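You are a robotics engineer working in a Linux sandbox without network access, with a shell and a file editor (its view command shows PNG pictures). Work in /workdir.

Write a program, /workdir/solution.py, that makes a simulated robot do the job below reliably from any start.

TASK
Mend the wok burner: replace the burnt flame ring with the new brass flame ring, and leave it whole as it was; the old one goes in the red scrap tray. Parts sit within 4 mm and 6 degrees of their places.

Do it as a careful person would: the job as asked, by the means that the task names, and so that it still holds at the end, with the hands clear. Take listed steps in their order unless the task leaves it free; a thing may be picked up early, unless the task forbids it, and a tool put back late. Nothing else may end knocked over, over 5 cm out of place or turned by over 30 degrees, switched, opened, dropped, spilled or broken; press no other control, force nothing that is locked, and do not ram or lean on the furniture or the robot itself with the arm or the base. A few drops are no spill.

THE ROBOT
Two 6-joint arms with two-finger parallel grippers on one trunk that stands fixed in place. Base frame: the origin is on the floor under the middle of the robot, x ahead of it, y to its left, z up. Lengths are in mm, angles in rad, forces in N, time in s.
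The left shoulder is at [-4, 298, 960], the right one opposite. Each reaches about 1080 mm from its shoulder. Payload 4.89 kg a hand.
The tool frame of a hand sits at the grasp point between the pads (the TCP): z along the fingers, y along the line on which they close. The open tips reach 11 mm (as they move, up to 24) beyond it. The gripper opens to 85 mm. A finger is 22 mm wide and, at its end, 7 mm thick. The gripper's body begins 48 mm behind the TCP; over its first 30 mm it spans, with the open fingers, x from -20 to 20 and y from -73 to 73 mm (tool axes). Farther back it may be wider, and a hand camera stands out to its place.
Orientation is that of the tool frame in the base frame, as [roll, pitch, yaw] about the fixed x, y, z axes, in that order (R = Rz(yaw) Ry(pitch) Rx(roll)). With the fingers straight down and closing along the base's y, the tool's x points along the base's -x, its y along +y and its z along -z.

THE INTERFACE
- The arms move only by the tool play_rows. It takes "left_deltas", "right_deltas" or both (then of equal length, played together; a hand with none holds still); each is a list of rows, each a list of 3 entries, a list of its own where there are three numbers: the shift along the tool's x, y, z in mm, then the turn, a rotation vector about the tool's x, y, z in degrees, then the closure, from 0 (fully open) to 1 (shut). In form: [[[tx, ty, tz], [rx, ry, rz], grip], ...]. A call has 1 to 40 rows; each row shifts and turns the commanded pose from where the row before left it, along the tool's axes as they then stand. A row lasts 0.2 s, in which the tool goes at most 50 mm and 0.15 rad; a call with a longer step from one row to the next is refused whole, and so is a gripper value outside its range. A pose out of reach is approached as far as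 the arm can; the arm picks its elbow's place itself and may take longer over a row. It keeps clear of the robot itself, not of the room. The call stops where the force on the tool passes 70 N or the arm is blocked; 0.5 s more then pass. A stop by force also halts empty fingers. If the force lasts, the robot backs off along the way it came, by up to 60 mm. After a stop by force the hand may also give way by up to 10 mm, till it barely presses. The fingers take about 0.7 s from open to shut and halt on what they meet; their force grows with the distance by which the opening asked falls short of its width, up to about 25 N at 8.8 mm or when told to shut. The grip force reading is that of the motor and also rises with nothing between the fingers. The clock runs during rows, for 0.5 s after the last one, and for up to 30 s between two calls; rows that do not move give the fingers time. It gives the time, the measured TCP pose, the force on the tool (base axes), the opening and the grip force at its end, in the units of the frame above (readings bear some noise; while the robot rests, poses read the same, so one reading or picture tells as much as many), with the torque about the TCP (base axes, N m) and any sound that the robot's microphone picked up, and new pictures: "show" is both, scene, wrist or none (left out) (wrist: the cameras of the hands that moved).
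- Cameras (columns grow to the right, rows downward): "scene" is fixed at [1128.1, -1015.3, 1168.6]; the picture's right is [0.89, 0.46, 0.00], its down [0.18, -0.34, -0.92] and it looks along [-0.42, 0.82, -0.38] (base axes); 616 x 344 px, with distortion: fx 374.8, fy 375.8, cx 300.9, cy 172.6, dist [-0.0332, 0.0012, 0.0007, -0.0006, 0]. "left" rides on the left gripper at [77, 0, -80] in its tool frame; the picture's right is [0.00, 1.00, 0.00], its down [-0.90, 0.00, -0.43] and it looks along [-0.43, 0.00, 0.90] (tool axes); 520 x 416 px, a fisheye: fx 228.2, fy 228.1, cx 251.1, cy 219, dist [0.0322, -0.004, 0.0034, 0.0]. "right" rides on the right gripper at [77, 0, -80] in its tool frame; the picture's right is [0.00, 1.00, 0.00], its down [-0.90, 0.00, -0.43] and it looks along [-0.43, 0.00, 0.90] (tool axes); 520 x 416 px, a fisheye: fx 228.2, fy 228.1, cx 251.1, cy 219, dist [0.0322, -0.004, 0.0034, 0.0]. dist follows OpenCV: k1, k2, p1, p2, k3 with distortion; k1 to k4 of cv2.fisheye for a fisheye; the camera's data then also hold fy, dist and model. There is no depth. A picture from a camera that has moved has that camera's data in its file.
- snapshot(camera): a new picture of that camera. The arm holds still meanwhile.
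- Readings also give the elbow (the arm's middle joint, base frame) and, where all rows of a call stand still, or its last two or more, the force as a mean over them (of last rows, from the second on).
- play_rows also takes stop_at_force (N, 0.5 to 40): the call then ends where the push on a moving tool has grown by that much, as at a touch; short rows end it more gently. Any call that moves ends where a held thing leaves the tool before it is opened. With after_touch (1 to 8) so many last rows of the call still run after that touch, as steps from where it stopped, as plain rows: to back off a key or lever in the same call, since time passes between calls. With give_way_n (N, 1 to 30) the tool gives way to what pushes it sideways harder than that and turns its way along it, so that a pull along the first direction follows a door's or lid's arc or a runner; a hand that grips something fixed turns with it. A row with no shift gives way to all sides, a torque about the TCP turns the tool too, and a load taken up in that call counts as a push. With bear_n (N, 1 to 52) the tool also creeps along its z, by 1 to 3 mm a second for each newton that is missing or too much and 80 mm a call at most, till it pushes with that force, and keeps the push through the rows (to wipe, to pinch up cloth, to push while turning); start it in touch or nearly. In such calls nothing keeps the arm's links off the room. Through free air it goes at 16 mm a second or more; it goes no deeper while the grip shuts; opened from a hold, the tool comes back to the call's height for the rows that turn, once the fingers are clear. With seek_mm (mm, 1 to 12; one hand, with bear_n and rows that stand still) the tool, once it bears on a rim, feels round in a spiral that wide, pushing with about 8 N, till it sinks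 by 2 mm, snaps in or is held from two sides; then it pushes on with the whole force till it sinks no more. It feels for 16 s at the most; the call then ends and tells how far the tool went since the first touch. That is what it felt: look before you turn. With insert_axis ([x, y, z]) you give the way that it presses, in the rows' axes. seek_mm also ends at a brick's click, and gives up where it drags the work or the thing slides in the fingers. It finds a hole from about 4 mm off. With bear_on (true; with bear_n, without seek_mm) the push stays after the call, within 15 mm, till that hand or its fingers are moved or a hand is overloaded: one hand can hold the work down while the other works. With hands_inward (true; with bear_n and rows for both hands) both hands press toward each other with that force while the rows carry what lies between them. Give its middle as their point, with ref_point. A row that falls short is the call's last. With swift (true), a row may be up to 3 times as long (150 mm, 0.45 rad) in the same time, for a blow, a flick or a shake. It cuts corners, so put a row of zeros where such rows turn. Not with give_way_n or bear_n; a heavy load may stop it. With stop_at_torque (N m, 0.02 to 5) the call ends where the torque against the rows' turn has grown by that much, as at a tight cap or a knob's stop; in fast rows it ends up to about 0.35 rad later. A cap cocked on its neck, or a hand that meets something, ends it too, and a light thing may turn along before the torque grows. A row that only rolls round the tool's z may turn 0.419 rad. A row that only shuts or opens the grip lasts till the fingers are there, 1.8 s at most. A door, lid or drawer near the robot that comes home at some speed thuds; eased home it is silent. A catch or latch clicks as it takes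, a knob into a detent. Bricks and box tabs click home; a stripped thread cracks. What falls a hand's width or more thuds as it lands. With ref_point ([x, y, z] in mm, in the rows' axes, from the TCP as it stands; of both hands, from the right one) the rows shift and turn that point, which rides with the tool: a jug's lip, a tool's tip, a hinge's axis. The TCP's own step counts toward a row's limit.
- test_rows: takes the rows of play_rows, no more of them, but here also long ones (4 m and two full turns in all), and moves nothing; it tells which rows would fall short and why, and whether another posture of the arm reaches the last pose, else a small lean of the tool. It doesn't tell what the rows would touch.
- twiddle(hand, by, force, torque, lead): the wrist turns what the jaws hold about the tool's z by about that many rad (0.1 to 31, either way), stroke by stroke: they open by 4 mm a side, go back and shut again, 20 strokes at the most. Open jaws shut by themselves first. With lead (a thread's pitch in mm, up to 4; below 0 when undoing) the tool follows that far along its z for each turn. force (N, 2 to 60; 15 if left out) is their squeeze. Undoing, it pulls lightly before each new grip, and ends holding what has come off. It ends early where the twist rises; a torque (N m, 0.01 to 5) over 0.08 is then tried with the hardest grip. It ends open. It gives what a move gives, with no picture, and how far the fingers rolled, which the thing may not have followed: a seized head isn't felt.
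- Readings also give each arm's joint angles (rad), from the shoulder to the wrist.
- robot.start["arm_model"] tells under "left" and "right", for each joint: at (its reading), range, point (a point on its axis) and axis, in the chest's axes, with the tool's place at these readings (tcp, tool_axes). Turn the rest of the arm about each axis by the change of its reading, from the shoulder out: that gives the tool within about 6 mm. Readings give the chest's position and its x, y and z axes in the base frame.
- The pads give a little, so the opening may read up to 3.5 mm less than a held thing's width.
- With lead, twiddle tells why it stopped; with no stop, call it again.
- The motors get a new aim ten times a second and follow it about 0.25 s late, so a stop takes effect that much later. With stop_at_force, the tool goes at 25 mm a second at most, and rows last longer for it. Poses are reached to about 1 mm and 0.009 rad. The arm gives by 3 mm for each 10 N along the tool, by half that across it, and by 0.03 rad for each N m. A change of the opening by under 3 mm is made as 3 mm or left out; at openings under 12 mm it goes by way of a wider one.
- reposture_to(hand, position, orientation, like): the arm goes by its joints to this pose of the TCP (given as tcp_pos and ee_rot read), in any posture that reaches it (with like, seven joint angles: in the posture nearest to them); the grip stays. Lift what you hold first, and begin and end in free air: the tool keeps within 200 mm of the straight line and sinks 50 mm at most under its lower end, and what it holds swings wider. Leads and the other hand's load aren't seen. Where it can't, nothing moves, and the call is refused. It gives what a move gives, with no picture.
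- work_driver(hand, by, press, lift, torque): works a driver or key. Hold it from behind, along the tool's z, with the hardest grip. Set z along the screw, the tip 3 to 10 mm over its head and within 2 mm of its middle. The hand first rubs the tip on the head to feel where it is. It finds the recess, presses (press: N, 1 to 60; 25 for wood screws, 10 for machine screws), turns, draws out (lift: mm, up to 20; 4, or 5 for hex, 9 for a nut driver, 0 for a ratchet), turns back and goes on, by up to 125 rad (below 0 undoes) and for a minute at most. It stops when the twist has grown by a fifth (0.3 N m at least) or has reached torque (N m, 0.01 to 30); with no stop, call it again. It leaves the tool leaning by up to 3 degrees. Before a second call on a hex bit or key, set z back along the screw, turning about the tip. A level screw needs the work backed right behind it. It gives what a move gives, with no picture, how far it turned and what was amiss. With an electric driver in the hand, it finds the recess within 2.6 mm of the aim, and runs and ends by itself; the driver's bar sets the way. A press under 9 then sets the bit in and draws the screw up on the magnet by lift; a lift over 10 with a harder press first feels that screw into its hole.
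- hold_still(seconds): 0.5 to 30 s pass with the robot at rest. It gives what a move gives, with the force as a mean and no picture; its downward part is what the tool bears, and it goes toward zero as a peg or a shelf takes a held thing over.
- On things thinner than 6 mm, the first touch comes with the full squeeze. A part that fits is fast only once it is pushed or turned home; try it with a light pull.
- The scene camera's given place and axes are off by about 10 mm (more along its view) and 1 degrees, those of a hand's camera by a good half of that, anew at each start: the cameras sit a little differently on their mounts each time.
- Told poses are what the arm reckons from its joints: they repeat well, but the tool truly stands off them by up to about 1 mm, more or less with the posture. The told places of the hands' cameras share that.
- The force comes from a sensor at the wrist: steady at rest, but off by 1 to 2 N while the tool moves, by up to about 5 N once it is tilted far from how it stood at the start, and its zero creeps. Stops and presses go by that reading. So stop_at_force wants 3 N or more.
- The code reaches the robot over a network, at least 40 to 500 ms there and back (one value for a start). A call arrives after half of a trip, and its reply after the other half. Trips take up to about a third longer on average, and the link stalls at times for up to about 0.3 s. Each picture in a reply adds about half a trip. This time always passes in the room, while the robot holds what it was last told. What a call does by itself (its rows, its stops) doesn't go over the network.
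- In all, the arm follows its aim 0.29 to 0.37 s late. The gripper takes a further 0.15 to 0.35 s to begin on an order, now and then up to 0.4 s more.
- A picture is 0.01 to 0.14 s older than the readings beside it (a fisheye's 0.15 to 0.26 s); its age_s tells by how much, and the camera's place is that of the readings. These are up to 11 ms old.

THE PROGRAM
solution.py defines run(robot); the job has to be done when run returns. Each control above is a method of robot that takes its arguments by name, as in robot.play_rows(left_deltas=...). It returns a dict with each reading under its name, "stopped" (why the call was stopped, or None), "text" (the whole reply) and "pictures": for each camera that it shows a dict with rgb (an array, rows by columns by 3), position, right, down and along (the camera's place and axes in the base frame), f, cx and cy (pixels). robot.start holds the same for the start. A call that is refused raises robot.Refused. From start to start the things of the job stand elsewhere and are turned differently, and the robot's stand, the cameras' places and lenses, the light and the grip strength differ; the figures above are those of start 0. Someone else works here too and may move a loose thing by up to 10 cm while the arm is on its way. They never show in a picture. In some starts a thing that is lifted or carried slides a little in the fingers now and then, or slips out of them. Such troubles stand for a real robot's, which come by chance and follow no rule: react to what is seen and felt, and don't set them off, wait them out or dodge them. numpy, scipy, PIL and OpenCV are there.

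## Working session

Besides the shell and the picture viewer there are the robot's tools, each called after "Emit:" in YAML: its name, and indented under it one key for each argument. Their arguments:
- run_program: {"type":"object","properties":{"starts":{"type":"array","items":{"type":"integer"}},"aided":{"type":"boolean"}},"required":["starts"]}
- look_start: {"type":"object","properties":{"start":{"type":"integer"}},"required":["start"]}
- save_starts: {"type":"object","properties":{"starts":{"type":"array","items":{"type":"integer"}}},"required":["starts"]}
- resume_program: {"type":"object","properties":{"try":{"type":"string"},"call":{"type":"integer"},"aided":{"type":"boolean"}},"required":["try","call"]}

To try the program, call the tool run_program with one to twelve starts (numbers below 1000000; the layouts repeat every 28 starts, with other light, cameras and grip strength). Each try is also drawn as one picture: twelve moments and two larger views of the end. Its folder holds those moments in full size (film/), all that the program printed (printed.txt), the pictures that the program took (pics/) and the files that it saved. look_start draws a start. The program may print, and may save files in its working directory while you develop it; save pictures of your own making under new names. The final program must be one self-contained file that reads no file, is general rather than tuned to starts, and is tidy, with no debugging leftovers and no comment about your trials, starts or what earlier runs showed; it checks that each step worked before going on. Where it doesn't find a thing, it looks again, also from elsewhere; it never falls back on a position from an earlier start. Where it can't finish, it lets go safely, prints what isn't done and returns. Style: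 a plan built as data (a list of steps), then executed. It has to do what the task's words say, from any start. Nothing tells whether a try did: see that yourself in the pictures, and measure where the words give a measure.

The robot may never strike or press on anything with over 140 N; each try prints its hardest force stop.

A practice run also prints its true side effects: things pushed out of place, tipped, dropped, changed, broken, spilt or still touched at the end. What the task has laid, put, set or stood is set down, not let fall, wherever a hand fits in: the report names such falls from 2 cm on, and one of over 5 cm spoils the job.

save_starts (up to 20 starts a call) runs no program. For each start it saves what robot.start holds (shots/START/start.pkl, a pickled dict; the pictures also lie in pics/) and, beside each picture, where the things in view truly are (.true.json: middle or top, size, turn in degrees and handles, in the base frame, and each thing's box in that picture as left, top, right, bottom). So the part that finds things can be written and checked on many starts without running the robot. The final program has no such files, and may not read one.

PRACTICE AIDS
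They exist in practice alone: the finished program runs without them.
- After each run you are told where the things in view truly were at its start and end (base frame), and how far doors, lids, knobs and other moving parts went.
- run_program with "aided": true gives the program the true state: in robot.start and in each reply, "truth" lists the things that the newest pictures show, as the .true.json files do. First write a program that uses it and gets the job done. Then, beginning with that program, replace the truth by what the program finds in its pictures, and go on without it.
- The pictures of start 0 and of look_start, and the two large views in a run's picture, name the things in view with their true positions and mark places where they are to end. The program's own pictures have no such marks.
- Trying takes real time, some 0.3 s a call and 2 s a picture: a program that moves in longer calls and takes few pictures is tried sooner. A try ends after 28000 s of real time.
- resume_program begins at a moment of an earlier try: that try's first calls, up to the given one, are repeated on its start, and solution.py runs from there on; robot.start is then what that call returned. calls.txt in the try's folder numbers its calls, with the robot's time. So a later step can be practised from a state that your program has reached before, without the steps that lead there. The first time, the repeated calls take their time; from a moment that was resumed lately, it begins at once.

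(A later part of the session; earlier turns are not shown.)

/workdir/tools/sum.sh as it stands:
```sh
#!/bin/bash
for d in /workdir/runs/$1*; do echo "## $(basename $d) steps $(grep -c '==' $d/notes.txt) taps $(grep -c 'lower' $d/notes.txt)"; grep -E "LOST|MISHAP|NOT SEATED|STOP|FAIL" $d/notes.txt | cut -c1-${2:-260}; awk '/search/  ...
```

```bash
cd /workdir && ls && wc -l src/*.py && tools/sum.sh 019 | head -50 && cat runs/019_start10/notes.txt | tail -40
```

```text
build.sh
pics
runs
shots
solution.py
src
start0
tmp
tools
   89 src/a_head.py
  230 src/b_shapes.py
  314 src/c_vision.py
  116 src/d_arm.py
  105 src/e_grasps.py
  254 src/f_cell.py
  348 src/g_job.py
 1456 total
## 019_start10 steps 4 taps 3
[93] 214.2 STOP ['stopped in row 9 (right hand): the held thing left the tool; the commanded pose is now the measured one']
[94] LOST burner cap 0.0 [882.3 -65.  881.4]
[94] MISHAP the burner cap slipped from the fingers
[96] 220.4 STOP ['right hand out of reach, approached as far as the arm can: row 3 (row 3: joint 3 at its end (1 is at the shoulder); short by 3.0 mm and 0.122 rad)']
[98] 222.6 STOP ['right hand out of reach, approached as far as the arm can: row 4 (row 4: joint 3 at its end (1 is at the shoulder); short by 2.0 mm and 0.07 rad)']
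[100] 224.7 STOP ['right hand out of reach, approached as far as the arm can: row 3 (row 3: joint 3 at its end (1 is at the shoulder); short by 2.0 mm and 0.07 rad)']
[103] FAIL the burner cap is not to be found
## 019_start11 steps 12 taps 14
## 019_start15 steps 12 taps 12
[131] 266.7 STOP ['left hand out of reach, approached as far as the arm can: row 13 (row 13: joint 3 at its end (1 is at the shoulder); short by 5.0 mm and 0.0 rad)']
## 019_start16 steps 12 taps 14
[147] 321.9 STOP ['left hand out of reach, approached as far as the arm can: row 12 (row 12: joint 3 at its end (1 is at the shoulder); short by 10.0 mm and 0.0 rad)']
## 019_start17 steps 12 taps 12
[133] 284.7 STOP ['right hand out of reach, approached as far as the arm can: row 12 (row 12: joint 3 at its end (1 is at the shoulder); short by 4.0 mm and 0.0 rad)']
## 019_start2 steps 12 taps 12
## 019_start4 steps 12 taps 12
## 019_start6 steps 12 taps 14
[33]    steer [ 0.1 -0.2 -0. ]
[34] lower (0, 0) 0.8 F [-0.1 -0.2 -0.2] at [0.4 0.4 1.1]
[37] track slotted block 0.83 <-0.0 0.1 -0.0|-0.0 -0.0 -0.0>
[37] confirm pan support 1 0.78 <0.2 0.5 0.4|0.2 -0.4 -0.1>
[37] == put the pan support 2 in the slotted block
[41] track burner frame 0.79 <0.0 -0.1 0.0|-0.1 0.0 0.1>
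[41] confirm pan support 2 0.78 <0.0 0.5 0.2|0.3 0.5 -0.2>
[41] take pan support 2 [3.1 0. ] -0.51
[45] grip 12.0 [-0.6  0.  -0.2] <-0.1 -0.3 0.6|0.4 -0.1 -0.1>
[50] held pan support 2 1 63.3 0.84 <-0.3 0.1 0.0|0.0 0.5 0.1>
[54] held pan support 2 2 60.8 0.83 <-0.6 0.1 0.3|0.0 0.5 0.2>
[54] track slotted block 0.91 <-0.1 -0.2 -0.2|0.0 -0.0 -0.0>
[57]    steer [-0.2 -0.1 -0. ]
[58] lower (0, 0) -0.2 F [0.1 0.4 0.8] at [ 0.1 -0.2  0. ]
[61] track slotted block 0.86 <0.3 0.1 -0.0|-0.0 0.0 0.1>
[61] confirm pan support 2 0.84 <0.7 0.2 -0.2|0.1 -0.2 -0.1>
[61] == put the pan support 3 in the slotted block
[65] track burner frame 0.75 <0.1 0.4 0.0|0.0 -0.1 -0.2>
[65] confirm pan support 3 0.63 <-0.1 -0.4 0.1|0.3 0.2 -0.5>
[65] take pan support 3 [3.1 0. ] 1.59
[69] grip 12.0 [-0.3 -0.1 -0.1] <1.2 0.1 1.1|-0.1 0.3 -0.1>
[74] held pan support 3 1 61.9 0.83 <0.1 0.0 0.3|-0.0 -0.3 0.1>
[78] held pan support 3 2 60.2 0.81 <0.1 0.0 0.2|-0.0 -0.3 0.1>
[78] track slotted block 0.86 <-0.2 0.2 -0.1|-0.0 -0.0 -0.0>
[81]    steer [ 0.3 -0.2 -0. ]
[82] lower (0, 0) -0.5 F [-0.8 -0.1  0.5] at [-0.2 -0.  -0.2]
[85] track slotted block 0.89 <-0.1 0.0 -0.1|-0.0 0.0 -0.0>
[85] confirm pan support 3 0.79 <0.4 0.3 0.2|0.3 -0.2 -0.2>
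[85] == put the burner cap aside
[87] track burner frame 0.82 <-0.2 -0.6 -0.1|0.1 -0.0 -0.0>
[87] confirm burner cap 0.77 <-0.5 -0.5 0.3|0.1 0.7 -0.0>
[87] take burner cap [0] -2.34
[91] grip 51.6 [-0.4 -0.2  2.7] <0.3 0.5 -0.3|-0.2 -0.2 -0.2>
[93] 214.2 STOP ['stopped in row 9 (right hand): the held thing left the tool; the commanded pose is now the measured one']
[94] LOST burner cap 0.0 [882.3 -65.  881.4]
[94] MISHAP the burner cap slipped from the fingers
[96] 220.4 STOP ['right hand out of reach, approached as far as the arm can: row 3 (row 3: joint 3 at its end (1 is at the shoulder); short by 3.0 mm and 0.122 rad)']
[98] 222.6 STOP ['right hand out of reach, approached as far as the arm can: row 4 (row 4: joint 3 at its end (1 is at the shoulder); short by 2.0 mm and 0.07 rad)']
[100] 224.7 STOP ['right hand out of reach, approached as far as the arm can: row 3 (row 3: joint 3 at its end (1 is at the shoulder); short by 2.0 mm and 0.07 rad)']
[103] FAIL the burner cap is not to be found
```

```bash
cd /workdir && cat src/a_head.py src/b_shapes.py
```

```text
"""Mend the wok burner: swap the burnt flame ring for the brass one.

The parts are found by fitting their known shapes to the edges in the hand cameras' pictures.
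The job is a list of steps, each of which brings one part to one place and is checked by sight.
Poses are 4x4 matrices; lengths are in mm and angles in rad.
"""
from contextlib import suppress
from copy import copy
from dataclasses import dataclass, field
from functools import lru_cache
from itertools import islice, product

import cv2
import numpy as np
from scipy.spatial.transform import Rotation

TABLE = 740.0
UP = np.array([0.0, 0.0, 1.0])


class Failure(Exception):
    """A step cannot be done."""


class Mishap(Exception):
    """Something went otherwise than planned; the step can be tried again."""


# ---------------------------------------------------------------- poses

def shift(x=0.0, y=0.0, z=0.0):
    pose = np.eye(4)
    pose[:3, 3] = x, y, z
    return pose


def turn(x=0.0, y=0.0, z=0.0):
    """The pose that turns by this rotation vector."""
    pose = np.eye(4)
    pose[:3, :3] = cv2.Rodrigues(np.array([x, y, z], float))[0]
    return pose


def placed(position, axes):
    pose = np.eye(4)
    pose[:3, :3], pose[:3, 3] = axes, position
    return pose


def inverse(pose):
    return placed(-pose[:3, 3] @ pose[:3, :3], pose[:3, :3].T)


def carry(pose, points):
    return np.asarray(points, float) @ pose[:3, :3].T + pose[:3, 3]


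def raised(pose, height):
    return shift(z=height) @ pose


def rotation_vector(pose):
    return Rotation.from_matrix(pose[:3, :3]).as_rotvec()


def bearing(vector):
    return np.arctan2(vector[1], vector[0])


def wrapped(angle):
    return (angle + np.pi) % (2 * np.pi) - np.pi


def angle_between(a, b):
    return np.arccos(np.clip(a @ b, -1, 1))


def tilt(pose):
    return angle_between(pose[:3, 2], UP)


def circle(count):
    return np.linspace(0, 2 * np.pi, count, endpoint=False)


def fingers_down(heading=0.0, pitch=0.0):
    """Tool axes with the camera behind the heading and the fingers swung toward it by pitch."""
    return turn(z=heading) @ turn(y=np.pi - pitch)


# ---------------------------------------------------------------- shapes

def rectangle(a0, a1, b0, b1):
    return [(a0, b0), (a1, b0), (a1, b1), (a0, b1)]


def spaced(a, b, step, inset=0.0):
    """Points about a step apart on the line from a to b, keeping off its ends by inset."""
    a, b = np.asarray(a, float), np.asarray(b, float)
    length = np.linalg.norm(b - a)
    inset = min(inset, length / 3)
    count = max(2, int(round((length - 2 * inset) / step)) + 1)
    return a + np.linspace(inset, length - inset, count)[:, None] * (b - a) / length


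def outline_distance(outline, a, b):
    """Signed distance of points (a, b) from a polygon, negative inside."""
    nearest, inside = np.inf, False
    for (a0, b0), (a1, b1) in zip(outline, np.roll(outline, -1, 0)):
        da, db = a1 - a0, b1 - b0
        along = np.clip(((a - a0) * da + (b - b0) * db) / (da * da + db * db), 0, 1)
        nearest = np.minimum(nearest, np.hypot(a - a0 - along * da, b - b0 - along * db))
        if db:
            inside = inside ^ (((b0 > b) != (b1 > b)) & (a < a0 + (b - b0) * da / db))
    return np.where(inside, -nearest, nearest)


class Solid:
    """An outline in the x-z plane, swept round z or, given half a width, spread along y."""

    CELL, PAD = 0.5, 40.0

    def __init__(self, outline, half=None, at=np.eye(4), plain=()):
        """plain lists the outline's corners that show no edge."""
        self.outline, self.half, self.at, self.plain = np.array(outline, float), half, at, plain
        self.raster = None

    def distance(self, points):
        if self.raster is None:
            outline = self.outline.copy()
            if self.half is None:
                outline[outline[:, 0] == 0, 0] = -self.PAD
            self.low, high = outline.min(0) - self.PAD, outline.max(0) + self.PAD
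            a, b = (np.arange(*span, self.CELL) for span in zip(self.low, high))
            self.raster = outline_distance(outline, a[:, None], b[None, :])
        x, y, z = np.moveaxis(carry(inverse(self.at), points), -1, 0)
        a = np.hypot(x, y) if self.half is None else x
        i, j = (np.clip((value - low) / self.CELL + 0.5, 0, size - 1).astype(int)
                for value, low, size in zip((a, z), self.low, self.raster.shape))
        flat = self.raster[i, j]
        return flat if self.half is None else np.maximum(flat, abs(y) - self.half)

    def edges(self):
        """Rows of a point on an edge and the edge's direction there."""
        corners = [corner for k, corner in enumerate(self.outline) if k not in self.plain]
        if self.half is None:
            rows = [(r * np.cos(a), r * np.sin(a), z, -np.sin(a), np.cos(a), 0)
                    for r, z in corners if r for a in circle(int(24 + 0.6 * r))]
            rows = np.reshape(rows, (-1, 6))
        else:
            lines = [((x, -self.half, z), (x, self.half, z)) for x, z in corners]
            lines += [((a[0], y, a[1]), (b[0], y, b[1])) for y in (-self.half, self.half)
                      for a, b in zip(self.outline, np.roll(self.outline, -1, 0))]
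            rows = np.vstack([line_edge(a, b) for a, b in lines])
        return np.hstack([carry(self.at, rows[:, :3]), rows[:, 3:] @ self.at[:3, :3].T])

    def skin(self, step):
        """Points all over the surface."""
        rim = np.vstack([spaced(a, b, step)
                         for a, b in zip(self.outline, np.roll(self.outline, -1, 0))])
        if self.half is None:
            points = [(r * np.cos(a), r * np.sin(a), z) for r, z in rim
                      for a in circle(int(6.3 * r / step) + 1)]
        else:
            low, high = self.outline.min(0), self.outline.max(0)
            face = np.mgrid[low[0]:high[0]:step, low[1]:high[1]:step].reshape(2, -1).T
            face = face[outline_distance(self.outline, *face.T) < -step / 3]
            across = spaced([-self.half], [self.half], step)[:, 0]
            points = [(x, y, z) for y in across for x, z in rim]
            points += [(x, y, z) for y in across[[0, -1]] for x, z in face]
        return carry(self.at, points)


def line_edge(a, b):
    length = np.linalg.norm(np.subtract(b, a))
    points = spaced(a, b, min(length / 6, 4 + length / 40) if length > 8 else 4, inset=2 + length / 20)
    return np.hstack([points, np.tile(np.subtract(b, a) / length, (len(points), 1))])


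def rim_edges(half_x, half_y, at):
    """The four edges round a level rectangle."""
    corners = carry(at, [(x, y, 0) for x, y in rectangle(-half_x, half_x, -half_y, half_y)])
    return np.vstack([line_edge(a, b) for a, b in zip(corners, np.roll(corners, -1, 0))])


class Shape:
    """The form of a thing. It looks the same when turned by period about z; 0 means round."""

    def __init__(self, solids, period, hue=None, marks=(), edges=None, step=7.0):
        """hue is that of its paint, if it has any; marks are edges beside those of its solids."""
        self.solids, self.period, self.hue = solids, period, hue
        self.skin = np.vstack([solid.skin(step) for solid in solids])
        self.low, self.high = self.skin.min(0), self.skin.max(0)
        self.middle = (self.low + self.high) / 2
        self.radius = np.hypot(*self.skin[:, :2].T).max()
        rows = np.vstack([*(edges or [solid.edges() for solid in solids]), *marks])
        rows = rows[self.distance(rows[:, :3]) > -0.6]
        self.edges, self.tangents = rows[:, :3], rows[:, 3:]

    def distance(self, points):
        """Signed distance of points from the surface, told as far as Solid.PAD."""
        near = np.all((points > self.low - Solid.PAD) & (points < self.high + Solid.PAD), axis=-1)
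        result = np.full(near.shape, Solid.PAD)
        if near.any():
            points = points[near]
            result[near] = np.min([solid.distance(points) for solid in self.solids], axis=0)
        return np.minimum(result, Solid.PAD)

    def alike(self, pose, other, distance, angle):
        """Whether two poses of this shape differ by less than that distance and angle."""
        change = inverse(other) @ pose
        yaw = wrapped(bearing(change[:3, 0]) * 2 * np.pi / self.period) if self.period else 0
        return (np.linalg.norm(carry(change, self.middle) - self.middle) < distance
                and angle_between(change[:3, 2], UP) < angle
                and abs(yaw) * self.period / (2 * np.pi) < angle)


SOCKETS = [turn(z=a) @ shift(104, 0, 85) for a in circle(3)]
SLOTS = [shift(0, y, 27) for y in (0, -65, 65)]
RING_SEAT, SHIELD_SEAT, CAP_SEAT = shift(z=60), shift(z=66.2), shift(z=82)
TRAY_FLOOR, TRAY_INSIDE = 4.0, (70.0, 80.0)

FRAME = Shape(
    [Solid(rectangle(96.8, 111, 47.2, 62)),
     Solid([(0, 50.7), (56, 50.7), (56, 60), (19.5, 60), (19.5, 67), (0, 67)], plain=(3, 4)),
     Solid(rectangle(-146, -124, 14, 38), 11),
     *(Solid(outline, half, turn(z=a)) for a in circle(3) for outline, half in [
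         (rectangle(86, 122, 46, 85), 14),
         (rectangle(50, 90, 42, 50.7), 7),
         ([(113, 0), (127.3, 0), (118, 46), (97.5, 46)], 8.2)])],
    period=2 * np.pi, hue=3.55, marks=[rim_edges(11, 7, socket) for socket in SOCKETS])
SUPPORT = Shape(
    [Solid([(-14, 0), (-10, 0), (-9.3, -18.7), (-7.5, -20), (7.5, -20), (9.3, -18.7), (10, 0),
            (14.6, 0), (16.9, 46.2), (12.7, 50.2), (-55.8, 25.9), (-55.8, 16), (-14, 16.5)], 5.9)],
    period=2 * np.pi, marks=[line_edge((-14.4, -6, 40.6), (-14.4, 6, 40.6))])
RING_BODY = [Solid([(21.3, 0), (52, 0), (52, 6.3), (44, 6.3), (44, 20.3), (42, 22), (23.5, 22),
                    (21.8, 20.3)], plain=(3, 5, 6))]
BURNT_RING = Shape(RING_BODY, period=0)
BRASS_RING = Shape(RING_BODY, period=0, hue=0.87)
SHIELD = Shape(
    [Solid([(45, 0), (78, 0), (78, 30), (73.8, 30), (73.8, 3.4), (45, 3.4)], plain=(4,))], period=0)
CAP = Shape(
    [Solid([(0, -9), (20, -9), (20, 0), (25.8, 0), (25.8, 13), (14, 16), (0, 17)], plain=(2, 5))],
    period=0)
BLOCK = Shape([Solid(rectangle(-37.5, 37.5, 0, 27), 95.2)], period=np.pi, hue=0.45,
              marks=[rim_edges(10.7, 6.5, slot) for slot in SLOTS])
TRAY = Shape(
    [Solid([(-74, 0), (74, 0), (74, 21.5), (70, 21.5), (70, 4), (-70, 4), (-70, 21.5), (-74, 21.5)], 84),
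     *(Solid(rectangle(80, 84, 0, 21.5), 74, turn(z=a)) for a in (np.pi / 2, -np.pi / 2))],
    period=np.pi, hue=0.0,
    edges=[rim_edges(74, 84, shift(z=21.5)), rim_edges(74, 84, shift(z=2)),
           rim_edges(70, 80, shift(z=21.5))])
TABLE_TOP = Shape([Solid(rectangle(-600, 600, -1, 0), 350)], period=np.pi, step=50.0,
                  edges=[rim_edges(600, 350, np.eye(4))])
LEAFLET = Shape([Solid([(-96, 0), (96, 0), (43, 264)], 210)], period=2 * np.pi, step=12.0,
                edges=[line_edge((x, -210, z), (x, 210, z)) for x, z in ((-96, 1), (43, 264))]
                + [line_edge((-96, y, 1), (43, y, 264))[::4] for y in (-210, 210)])


def fingertip_reach(opening):
    """How far the fingertips reach beyond the TCP."""
    return np.sqrt(57 ** 2 - (opening / 2 - 5.5) ** 2) - 32.6


@lru_cache(maxsize=None)
def hand_skin(opening, step):
    """Points on the gripper, the hand camera and the wrist, in the tool's frame."""
    pad, tip = opening / 2, fingertip_reach(opening)
    finger = [(pad, tip), (pad + 7, tip), (pad + 13, tip - 6), (pad + 13, tip - 45), (pad, tip - 45)]
    links = [(pad + 2, tip - 42), (pad + 30, tip - 44), (72, -67), (72, -92), (10, -92)]
    solids = [Solid(outline, half, turn(z=side * np.pi / 2)) for side in (-1, 1)
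              for outline, half in ((finger, 11), (links, 19))]
    solids += [Solid(rectangle(-20, 20, -100, -48), 40),
               Solid([(0, -240), (45, -240), (40, -100), (0, -100)]),
               Solid(rectangle(63, 100, -113, -80), 25),
               Solid(rectangle(-60, -35, -122, -82), 20)]
    wrist = Solid([(0, -320), (70, -320), (70, -200), (0, -200)])
    return np.vstack([*(solid.skin(step) for solid in solids), wrist.skin(20.0)])


@dataclass(eq=False)
class Thing:
    """Something on the table or in the hand. Its pose is given in its parent's frame, if any."""

    name: str
    shape: Shape
    local: np.ndarray = None
    parent: 'Thing' = None

    @property
    def pose(self):
        return self.local if self.parent is None else self.parent.pose @ self.local

    @property
    def root(self):
        return self if self.parent is None else self.parent.root

    @property
    def middle(self):
        return carry(self.pose, self.shape.middle)

    def put(self, pose, parent):
        self.parent = parent
        self.local = pose if parent is None else inverse(parent.pose) @ pose

    def rides_on(self, other):
        return self is other or (self.parent is not None and self.parent.rides_on(other))

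    def distance(self, points):
        return self.shape.distance(carry(inverse(self.pose), points))


def distance_to(things, points):
    """Distance of points from the nearest of the things."""
    nearest = np.full(points.shape[:-1], Solid.PAD)
    for thing in things:
        nearest = np.minimum(nearest, thing.distance(points))
    return nearest
```

```bash
cd /workdir && cat src/c_vision.py src/d_arm.py
```

```text
# ---------------------------------------------------------------- sight

MOUNT = placed((77, 0, -80), np.array([[0, 1, 0], [-0.90279, 0, -0.43008], [-0.43008, 0, 0.90279]]).T)


@dataclass(eq=False)
class Camera:
    """A hand camera and its pose in the tool's frame, as far as that has been measured."""

    mount: np.ndarray = field(default_factory=MOUNT.copy)


def blurred(image, sigma):
    return cv2.GaussianBlur(image, (0, 0), sigma)


def sampled(image, pixels):
    pixels = pixels.astype(np.float32)
    return cv2.remap(image, pixels[..., 0], pixels[..., 1], cv2.INTER_LINEAR,
                     borderMode=cv2.BORDER_REPLICATE)


class Picture:
    """A picture of a hand camera, with the edges and colours in it."""

    DIRECTIONS = 12

    def __init__(self, data, camera, opening):
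        axes = Rotation.from_matrix(np.transpose([data['right'], data['down'], data['along']]))
        self.tool = placed(data['position'], axes.as_matrix()) @ inverse(MOUNT)
        self.data, self.camera = data, camera
        self.image = blurred(data['rgb'].astype(np.float32), 0.7)
        self.slopes = [cv2.Sobel(self.image, -1, *order) / 8 for order in ((1, 0), (0, 1))]
        self.depth = self.free_depth(int(np.clip(round(opening), 0, 85)))
        grain = np.median(np.linalg.norm(self.slopes[0], axis=2)[self.depth > 1000])
        self.faint = 1.5 * grain + 0.012 * blurred(self.image.mean(2), 2.5)
        self.edge_maps = self.colour = None

    @property
    def pose(self):
        return self.tool @ self.camera.mount

    def from_hand(self):
        """The same picture with its place given in the tool's frame."""
        picture = copy(self)
        picture.tool = np.eye(4)
        return picture

    def pixels(self, local):
        """Where points that are given in the camera's frame show."""
        data = self.data
        off_axis = np.hypot(local[..., 0], local[..., 1]) + 1e-9
        angle = np.arctan2(off_axis, local[..., 2])
        bent = angle * np.polyval([*data['dist'][::-1], 1], angle ** 2)
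        return (local[..., :2] * (bent / off_axis)[..., None] * (data['f'], data['fy'])
                + (data['cx'], data['cy']))

    def project(self, points):
        return self.pixels(carry(inverse(self.pose), points))

    def cells(self, pixels):
        """Row and column indices of pixels, held within the picture."""
        return tuple(np.clip(pixels[..., 1 - k] + 0.5, 0, self.image.shape[k] - 1).astype(int)
                     for k in (0, 1))

    def free_depth(self, opening):
        """How far each pixel sees before the hand is in the way; 0 outside the lens's view."""
        hand = hand_skin(opening, 2.0)
        palm = (abs(hand[:, 1]) < opening / 2 + 1) & (hand[:, 2] > -56) & (hand[:, 2] < -47)
        local = carry(inverse(self.camera.mount), hand[~palm])
        local = local[local[:, 2] > 30]
        depth = np.full(self.image.shape[:2], 1e4, np.float32)
        np.minimum.at(depth, self.cells(self.pixels(local)), np.linalg.norm(local, axis=1))
        depth = cv2.dilate(cv2.erode(depth, np.ones((9, 9))), np.ones((7, 7)))
        rows, columns = np.indices(depth.shape)
        depth[np.hypot(columns - self.data['cx'], rows - self.data['cy']) > 246] = 0
        depth[:5] = depth[-5:] = depth[:, :5] = depth[:, -5:] = 0
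        return depth

    def shows(self, points, things=()):
        """Which points are in view, hidden neither by the hand nor by the things."""
        back = self.pose[:3, 3] - points
        length = np.linalg.norm(back, axis=-1)
        seen = length < self.depth[self.cells(self.project(points))]
        along = np.r_[1.2:12:1.2, 12:125:3.5][:, None]
        for thing in things:
            rays = points[seen, None] + along * (back[seen] / length[seen, None])[:, None]
            seen[seen] = thing.distance(rays).min(1) > -0.3
        return seen

    def strength(self, slope, faint):
        """0 for a slope of brightness that may be mere grain, up to 1 for a clear edge."""
        return np.clip((slope / faint - 1) / 1.5, 0, 1)

    def crossings(self, points, tangents, width):
        """The edges that run alongside the projected edge points, within width pixels.

        Gives for each point how its crosswise place in the picture changes as the point moves,
        and the crosswise offsets and strengths of the edges beside it.
        """
        pixels = self.project(points)
        change = self.project(points[:, None] + 0.1 * np.eye(3)) - pixels[:, None]
        along = np.einsum('nk,nkj->nj', tangents, change)
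        along /= np.linalg.norm(along, axis=1, keepdims=True) + 1e-12
        across = along[:, ::-1] * (-1, 1)
        offsets = np.arange(-round(width) - 1, round(width) + 1.5)
        line = pixels[:, None] + offsets[:, None] * across[:, None]
        du, dv = (sum(sampled(slope, line + k * along[:, None]) for k in (-1.5, 0, 1.5)) / 3
                  for slope in self.slopes)
        slope, astray = (np.linalg.norm(du * way[:, :1, None] + dv * way[:, 1:, None], axis=2)
                         for way in (across, along))
        before, here, after = slope[:, :-2], slope[:, 1:-1], slope[:, 2:]
        peak = (here >= before) & (here > after) & (here > 1.8 * astray[:, 1:-1])
        fine = 0.5 * (before - after) / np.minimum(before - 2 * here + after, -1e-6)
        strength = peak * self.strength(here, sampled(self.faint, line[:, 1:-1]))
        best = np.argsort(-strength * np.log1p(here), axis=1)[:, :int(2 + width / 3)]
        return (10 * np.einsum('nkj,nj->nk', change, across),
                np.take_along_axis(offsets[1:-1] + fine * peak, best, 1),
                np.take_along_axis(strength, best, 1))

    def bears_out(self, points, tangents):
        """For each edge point, from 0 to 1, how well the picture shows an edge just there."""
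        if not len(points):
            return np.zeros(0)
        _, offsets, strengths = self.crossings(points, tangents, 3)
        return (strengths * np.exp(-0.5 * offsets ** 2)).max(1)

    def edge_evidence(self, cells, directions):
        """How much more than their surroundings these pixels look like edges of these directions."""
        if self.edge_maps is None:
            du, dv = self.slopes
            uu, uv, vv = (blurred((a * b).sum(2), 1.0) for a, b in ((du, du), (du, dv), (dv, dv)))
            slope = np.sqrt(np.hypot(uu - vv, 2 * uv))
            normal = np.arctan2(2 * uv, uu - vv) / 2
            ridge = slope > blurred(slope, 2.0) * 1.1
            strength = ridge * self.strength(slope, self.faint) * (self.depth > 1000)
            maps = [strength * (abs(np.cos(normal - a / 2)) < 0.3) for a in circle(self.DIRECTIONS)]
            maps = [blurred(cv2.dilate(m.astype(np.float32), np.ones((4, 4))), 1.5) for m in maps]
            self.edge_maps = np.array(maps) - blurred(np.mean(maps, axis=0), 6.0)
        angle = np.arctan2(directions[..., 1], directions[..., 0])
        return self.edge_maps[(np.round(angle * self.DIRECTIONS / np.pi).astype(int)
                               % self.DIRECTIONS, *cells)]

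    def paint_evidence(self, cells, hue):
        """How much these pixels look like paint of this hue."""
        if self.colour is None:
            levels = np.log(self.image + 10)
            levels -= np.median(levels[self.depth > 1000], axis=0)
            self.colour = levels @ np.exp(1j * circle(3)) * (self.depth > 1000)
        colour = self.colour[cells]
        return np.clip(abs(colour) / 0.3, 0, 1) * np.exp(-(wrapped(np.angle(colour) - hue) / 0.35) ** 2)


def visible_edges(picture, things, scene):
    """The things' edge points that the picture shows, and the edges' directions there."""
    points = np.vstack([carry(thing.pose, thing.shape.edges) for thing in things])
    tangents = np.vstack([thing.shape.tangents @ thing.pose[:3, :3].T for thing in things])
    seen = picture.shows(points, scene)
    return points[seen], tangents[seen]


def agreement(pictures, things, scene):
    """The share of the things' visible edges that the pictures bear out."""
    found = [picture.bears_out(*visible_edges(picture, things, scene)) for picture in pictures]
    return sum(map(np.sum, found)) / (sum(map(len, found)) + 5)


def twist_rows(rates, points, about):
    """How the points' crosswise offsets change with a shift and a turn in the frame about."""
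    return np.hstack([rates @ about[:3, :3], np.cross(points - about[:3, 3], rates) @ about[:3, :3]])


def best_twist(rows, offsets, strengths, sofar, guesses, blurs):
    """The twist that best brings edge points onto the edges found beside them.

    Twists are in units of their expected spread. Each guess is improved while the blur shrinks.
    """
    for blur in blurs:
        miss = offsets - (guesses @ rows.T)[..., None]
        likeness = strengths * np.exp(-0.5 * (miss / blur) ** 2)
        total = likeness.sum(2) + 0.15
        weights = likeness.sum(2) / total / (blur + 0.5) ** 2
        pull = (likeness * miss).sum(2) / total / (blur + 0.5) ** 2
        merit = np.log(likeness.max(2) + 0.15).sum(1) / 3 - ((guesses + sofar) ** 2).sum(1) / 2
        stiffness = (weights[:, None] * rows.T) @ rows + np.eye(len(sofar))
        guesses = guesses + np.linalg.solve(stiffness, (pull @ rows - guesses - sofar)[..., None])[..., 0]
    return guesses[merit.argmax()]


def fit(pictures, scene, free, camera=None):
    """Moves things till their edges lie on those in the pictures.

    free lists (thing, frame, spread): how far the thing may shift along and turn about the axes
    of that frame. A camera that is given has its mount fitted as well.
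    """
    spread = np.concatenate([spread for _, _, spread in free] + [[5] * 3 + [0.012] * 3] * bool(camera))
    origins = [thing.pose for thing, _, _ in free]
    mount = camera.mount if camera else None
    twist = np.zeros(len(spread))
    for reach, count in ((2.5, 48), (0.5, 12), (0, 1)):
        found = []
        for picture, (k, (thing, about, _)) in product(pictures, enumerate(free)):
            points, tangents = visible_edges(picture, [thing], scene)
            if not len(points):
                continue
            rates = picture.crossings(points, tangents, 1)[0]
            rows = np.zeros((len(points), len(spread)))
            rows[:, 6 * k:6 * k + 6] = twist_rows(rates, points, about)
            if camera:
                rows[:, -6:] = -twist_rows(rates, points, picture.pose)
            found.append((picture, points, tangents, rows * spread))
        if not found:
            return
        rows = np.vstack([item[3] for item in found])
        width = np.clip(reach * np.percentile(np.linalg.norm(rows, axis=1), 80), 3, 30)
        offsets, strengths = (np.vstack(part) for part in zip(*(
            picture.crossings(points, tangents, width)[1:] for picture, points, tangents, _ in found)))
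        guesses = np.random.default_rng(0).normal(size=(count, len(spread))) * reach / 2.5
        guesses[0] = 0
        some = slice(None, None, 1 + len(rows) * count // 40000)
        blurs = np.geomspace(max(width / 6, 1.0), 0.7 + reach / 4, 10)
        twist += best_twist(rows[some], offsets[some], strengths[some], twist, guesses, blurs)
        moves = [shift(*move[:3]) @ turn(*move[3:]) for move in (twist * spread).reshape(-1, 6)]
        for (thing, about, _), origin, move in zip(free, origins, moves):
            thing.put(about @ move @ inverse(about) @ origin, thing.parent)
        if camera:
            camera.mount = mount @ moves[-1]


class Evidence:
    """What several pictures tell of edges and paint at the points of a level grid."""

    def __init__(self, pictures, centre, half, cell):
        self.pictures, self.cell, self.layers = pictures, cell, {}
        span = np.arange(-half, half + 1, cell)
        self.grid = np.stack(np.meshgrid(centre[0] + span, centre[1] + span, [0], indexing='ij'), -1)[:, :, 0]

    def views(self, height):
        """Where each picture shows the grid at this height, and how that changes along x, y, z."""
        if height not in self.layers:
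            self.layers[height] = []
            for picture in self.pictures:
                here, above = (picture.project(self.grid + z * UP).astype(np.float32)
                               for z in (height, height + self.cell))
                change = np.stack([*np.gradient(here, axis=(0, 1)), above - here])
                self.layers[height].append((picture, picture.cells(here), change))
        return self.layers[height]

    def layer(self, height, tangent=None, hue=None):
        """The evidence for an edge along this tangent, or else for paint of this hue."""
        height, direction = round(height / 6) * 6, None
        if tangent is not None:
            tangent = tangent * (1 if tangent[1] > 0 else -1)
            yaw, rise = np.round(np.array([bearing(tangent), np.arcsin(tangent[2] * 0.999)]) / 0.26) * 0.26
            direction = np.cos(yaw) * np.cos(rise), np.sin(yaw) * np.cos(rise), np.sin(rise)
        key = height, direction, hue
        if key not in self.layers:
            self.layers[key] = sum(
                picture.paint_evidence(cells, hue) if direction is None else
                picture.edge_evidence(cells, np.tensordot(np.float32(direction), change, 1))
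                for picture, cells, change in self.views(height)).astype(np.float32)
        return self.layers[key]

    def votes(self, points, layers):
        """For each grid point, the mean of the layers at these offsets from it."""
        total, size = np.zeros(self.grid.shape[:2], np.float32), len(self.grid)
        for (i, j), layer in zip(np.round(points[:, :2] / self.cell).astype(int), layers):
            if max(abs(i), abs(j)) < size:
                total[max(-i, 0):size - i, max(-j, 0):size - j] += layer[max(i, 0):size + i, max(j, 0):size + j]
        return total / len(points)

    def candidates(self, thing, scene, poses, count, possible):
        """The likeliest poses of a thing: some of the given poses, each moved over the grid."""
        group = [other for other in scene if other.rides_on(thing)]
        ranked = []
        for pose in poses:
            thing.put(pose, None)
            points, tangents, paint = from_above(group)
            for yaw in circle(int(2 * np.pi * thing.shape.radius / self.cell / 2)):
                if yaw and yaw >= thing.shape.period:
                    break
                spin = turn(z=yaw)
                score = self.votes(carry(spin, points), map(self.layer, points[:, 2], carry(spin, tangents)))
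                if thing.shape.hue is not None:
                    score += self.votes(carry(spin, paint), [
                        self.layer(z, hue=thing.shape.hue) for z in paint[:, 2]]) / 2
                peaks = np.argwhere(score >= cv2.dilate(score, np.ones((9, 9))))
                peaks = peaks[np.argsort(-score[tuple(peaks.T)])[:4 * count]]
                ranked += [(score[i, j], shift(*self.grid[i, j]) @ spin @ pose) for i, j in peaks]
        chosen = []
        for _, pose in sorted(ranked, key=lambda item: -item[0]):
            known = any(thing.shape.alike(pose, other, 0.3 * thing.shape.radius, 0.5) for other in chosen)
            if not known and possible(pose):
                chosen.append(pose)
                if len(chosen) == count:
                    break
        return chosen


def from_above(group):
    """Some points on edges, their directions, and some painted points, all open to the sky."""
    def open_ones(points):
        free = np.flatnonzero(distance_to(group, points[:, None] + np.r_[1.5:90:3][:, None] * UP).min(1) > 0.2)
        return free[np.linspace(0, len(free) - 1, min(len(free), 120)).astype(int)]

    points = np.vstack([carry(thing.pose, thing.shape.edges) for thing in group])
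    tangents = np.vstack([thing.shape.tangents @ thing.pose[:3, :3].T for thing in group])
    flat = abs(tangents[:, 2]) < 0.93
    points, tangents = points[flat], tangents[flat]
    paint = carry(group[0].pose, group[0].shape.skin)
    keep = open_ones(points)
    return points[keep], tangents[keep], paint[open_ones(paint)[::3]]


# ---------------------------------------------------------------- the arm

class Arm:
    """One arm: what it can reach, and its moves in terms of poses of the tool."""

    FULL_OPENING = 85.0

    def __init__(self, robot, side):
        self.robot, self.side, self.reading = robot, side, robot.start
        self.outward = 1 if side == 'left' else -1
        self.base = np.add(robot.start['chest position'], robot.start['arm_model'][side]['point'][0])
        self.aim = self.measured
        self.asked_opening = min(self.opening, self.FULL_OPENING)
        self.camera = Camera()
        self.skews = []

    @property
    def measured(self):
        axes = Rotation.from_euler('xyz', self.reading[self.side + '_ee_rot']).as_matrix()
        return placed(self.reading[self.side + '_tcp_pos'], axes)

    @property
    def position(self):
        """The TCP as read, less the reading's steady offset from the cameras' told places."""
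        return self.measured[:3, 3] - np.median(self.skews, axis=0)

    @property
    def force(self):
        return np.array(self.reading[self.side + '_contact_force'])

    @property
    def opening(self):
        return self.reading[self.side + '_width']

    def posture(self, pose):
        """The first joint's angle, the span from shoulder to wrist and the last joint's angle."""
        wrist = pose[:3, 3] - 242 * pose[:3, 2] - self.base
        pan = bearing(wrist) + self.outward * np.arcsin(134 / max(np.hypot(*wrist[:2]), 134))
        ahead = np.array([np.cos(pan), np.sin(pan), 0])
        link = np.cross(pose[:3, 2], np.cross(UP, ahead))
        link /= np.linalg.norm(link)
        span = np.hypot((wrist - 100 * link) @ ahead, (wrist - 100 * link)[2])
        return pan, span, np.arctan2(link @ pose[:3, 1], -link @ pose[:3, 0])

    def reaches(self, pose, spare=0.0):
        _, span, roll = self.posture(pose)
        off_base = np.linalg.norm((pose[:3, 3] - self.base)[:2])
        return (260 + spare < span < 808 - spare and abs(roll) < 2.95 - spare / 100
                and off_base > 320 + spare and pose[0, 3] > 320)

    def swing(self, pose):
        """The heading, unwound as the last joint has it, and the lean off straight down."""
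        pan, _, roll = self.posture(pose)
        slant = pose @ inverse(fingers_down())
        _, _, z, w = Rotation.from_matrix(slant[:3, :3]).as_quat()
        heading = pan - roll + wrapped(2 * np.arctan2(z, w) - pan + roll)
        return np.r_[heading, rotation_vector(turn(z=-heading) @ slant)]

    def path(self, start, goal, step):
        """Poses from start to goal, one for each row, that keep the last joint off its stops."""
        a, b = self.swing(start), self.swing(goal)
        way = goal[:3, 3] - start[:3, 3]
        count = int(max(np.linalg.norm(way) / step, np.linalg.norm(b - a) / 0.13)) + 1
        poses = []
        for share in np.linspace(0, 1, count + 1)[1:]:
            heading, *lean = a + share * (b - a)
            poses.append(shift(*start[:3, 3] + share * way) @ turn(z=heading) @ turn(*lean)
                         @ fingers_down())
        return poses

    def play(self, poses, **options):
        """Goes through the poses, a row for each, and tells whether it got through unstopped."""
        closure = 1 - self.asked_opening / self.FULL_OPENING
        for first in range(0, len(poses), 40):
            chunk = poses[first:first + 40]
            steps = [inverse(a) @ b for a, b in zip([self.aim, *chunk], chunk)]
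            rows = [[step[:3, 3].tolist(), np.degrees(rotation_vector(step)).tolist(), closure]
                    for step in steps]
            self.reading = self.robot.play_rows(**{self.side + '_deltas': rows}, **options)
            short = 'out of reach' in self.reading['text']
            self.aim = self.measured if short or self.reading['stopped'] else chunk[-1]
            if self.reading['stopped']:
                return False
        return True

    def move(self, *goals, step=40.0):
        """Goes through the goals and comes to rest."""
        poses = [self.aim]
        for goal in goals:
            poses += self.path(poses[-1], goal, step)
        return self.play(poses[1:] + poses[-1:] * 2)

    def feel(self, way, force, step):
        """Shifts the tool by way until it touches, and tells how much of the way is left."""
        start, length = self.aim, np.linalg.norm(way)
        if self.play(self.path(start, shift(*way) @ start, step), stop_at_force=force):
            return 0.0
        gone = (self.aim - start)[:3, 3] @ way / length
        self.aim = shift(*way * gone / length) @ start
        return length - gone

    def set_opening(self, opening):
        self.asked_opening = opening
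        self.play([self.aim])

    def rest(self):
        self.play([self.aim] * 2)

    def look(self):
        data = self.robot.snapshot(camera=self.side)['pictures'][self.side]
        picture = Picture(data, self.camera, self.opening)
        self.aim = picture.tool
        self.skews.append((self.measured - picture.tool)[:3, 3])
        return picture
```

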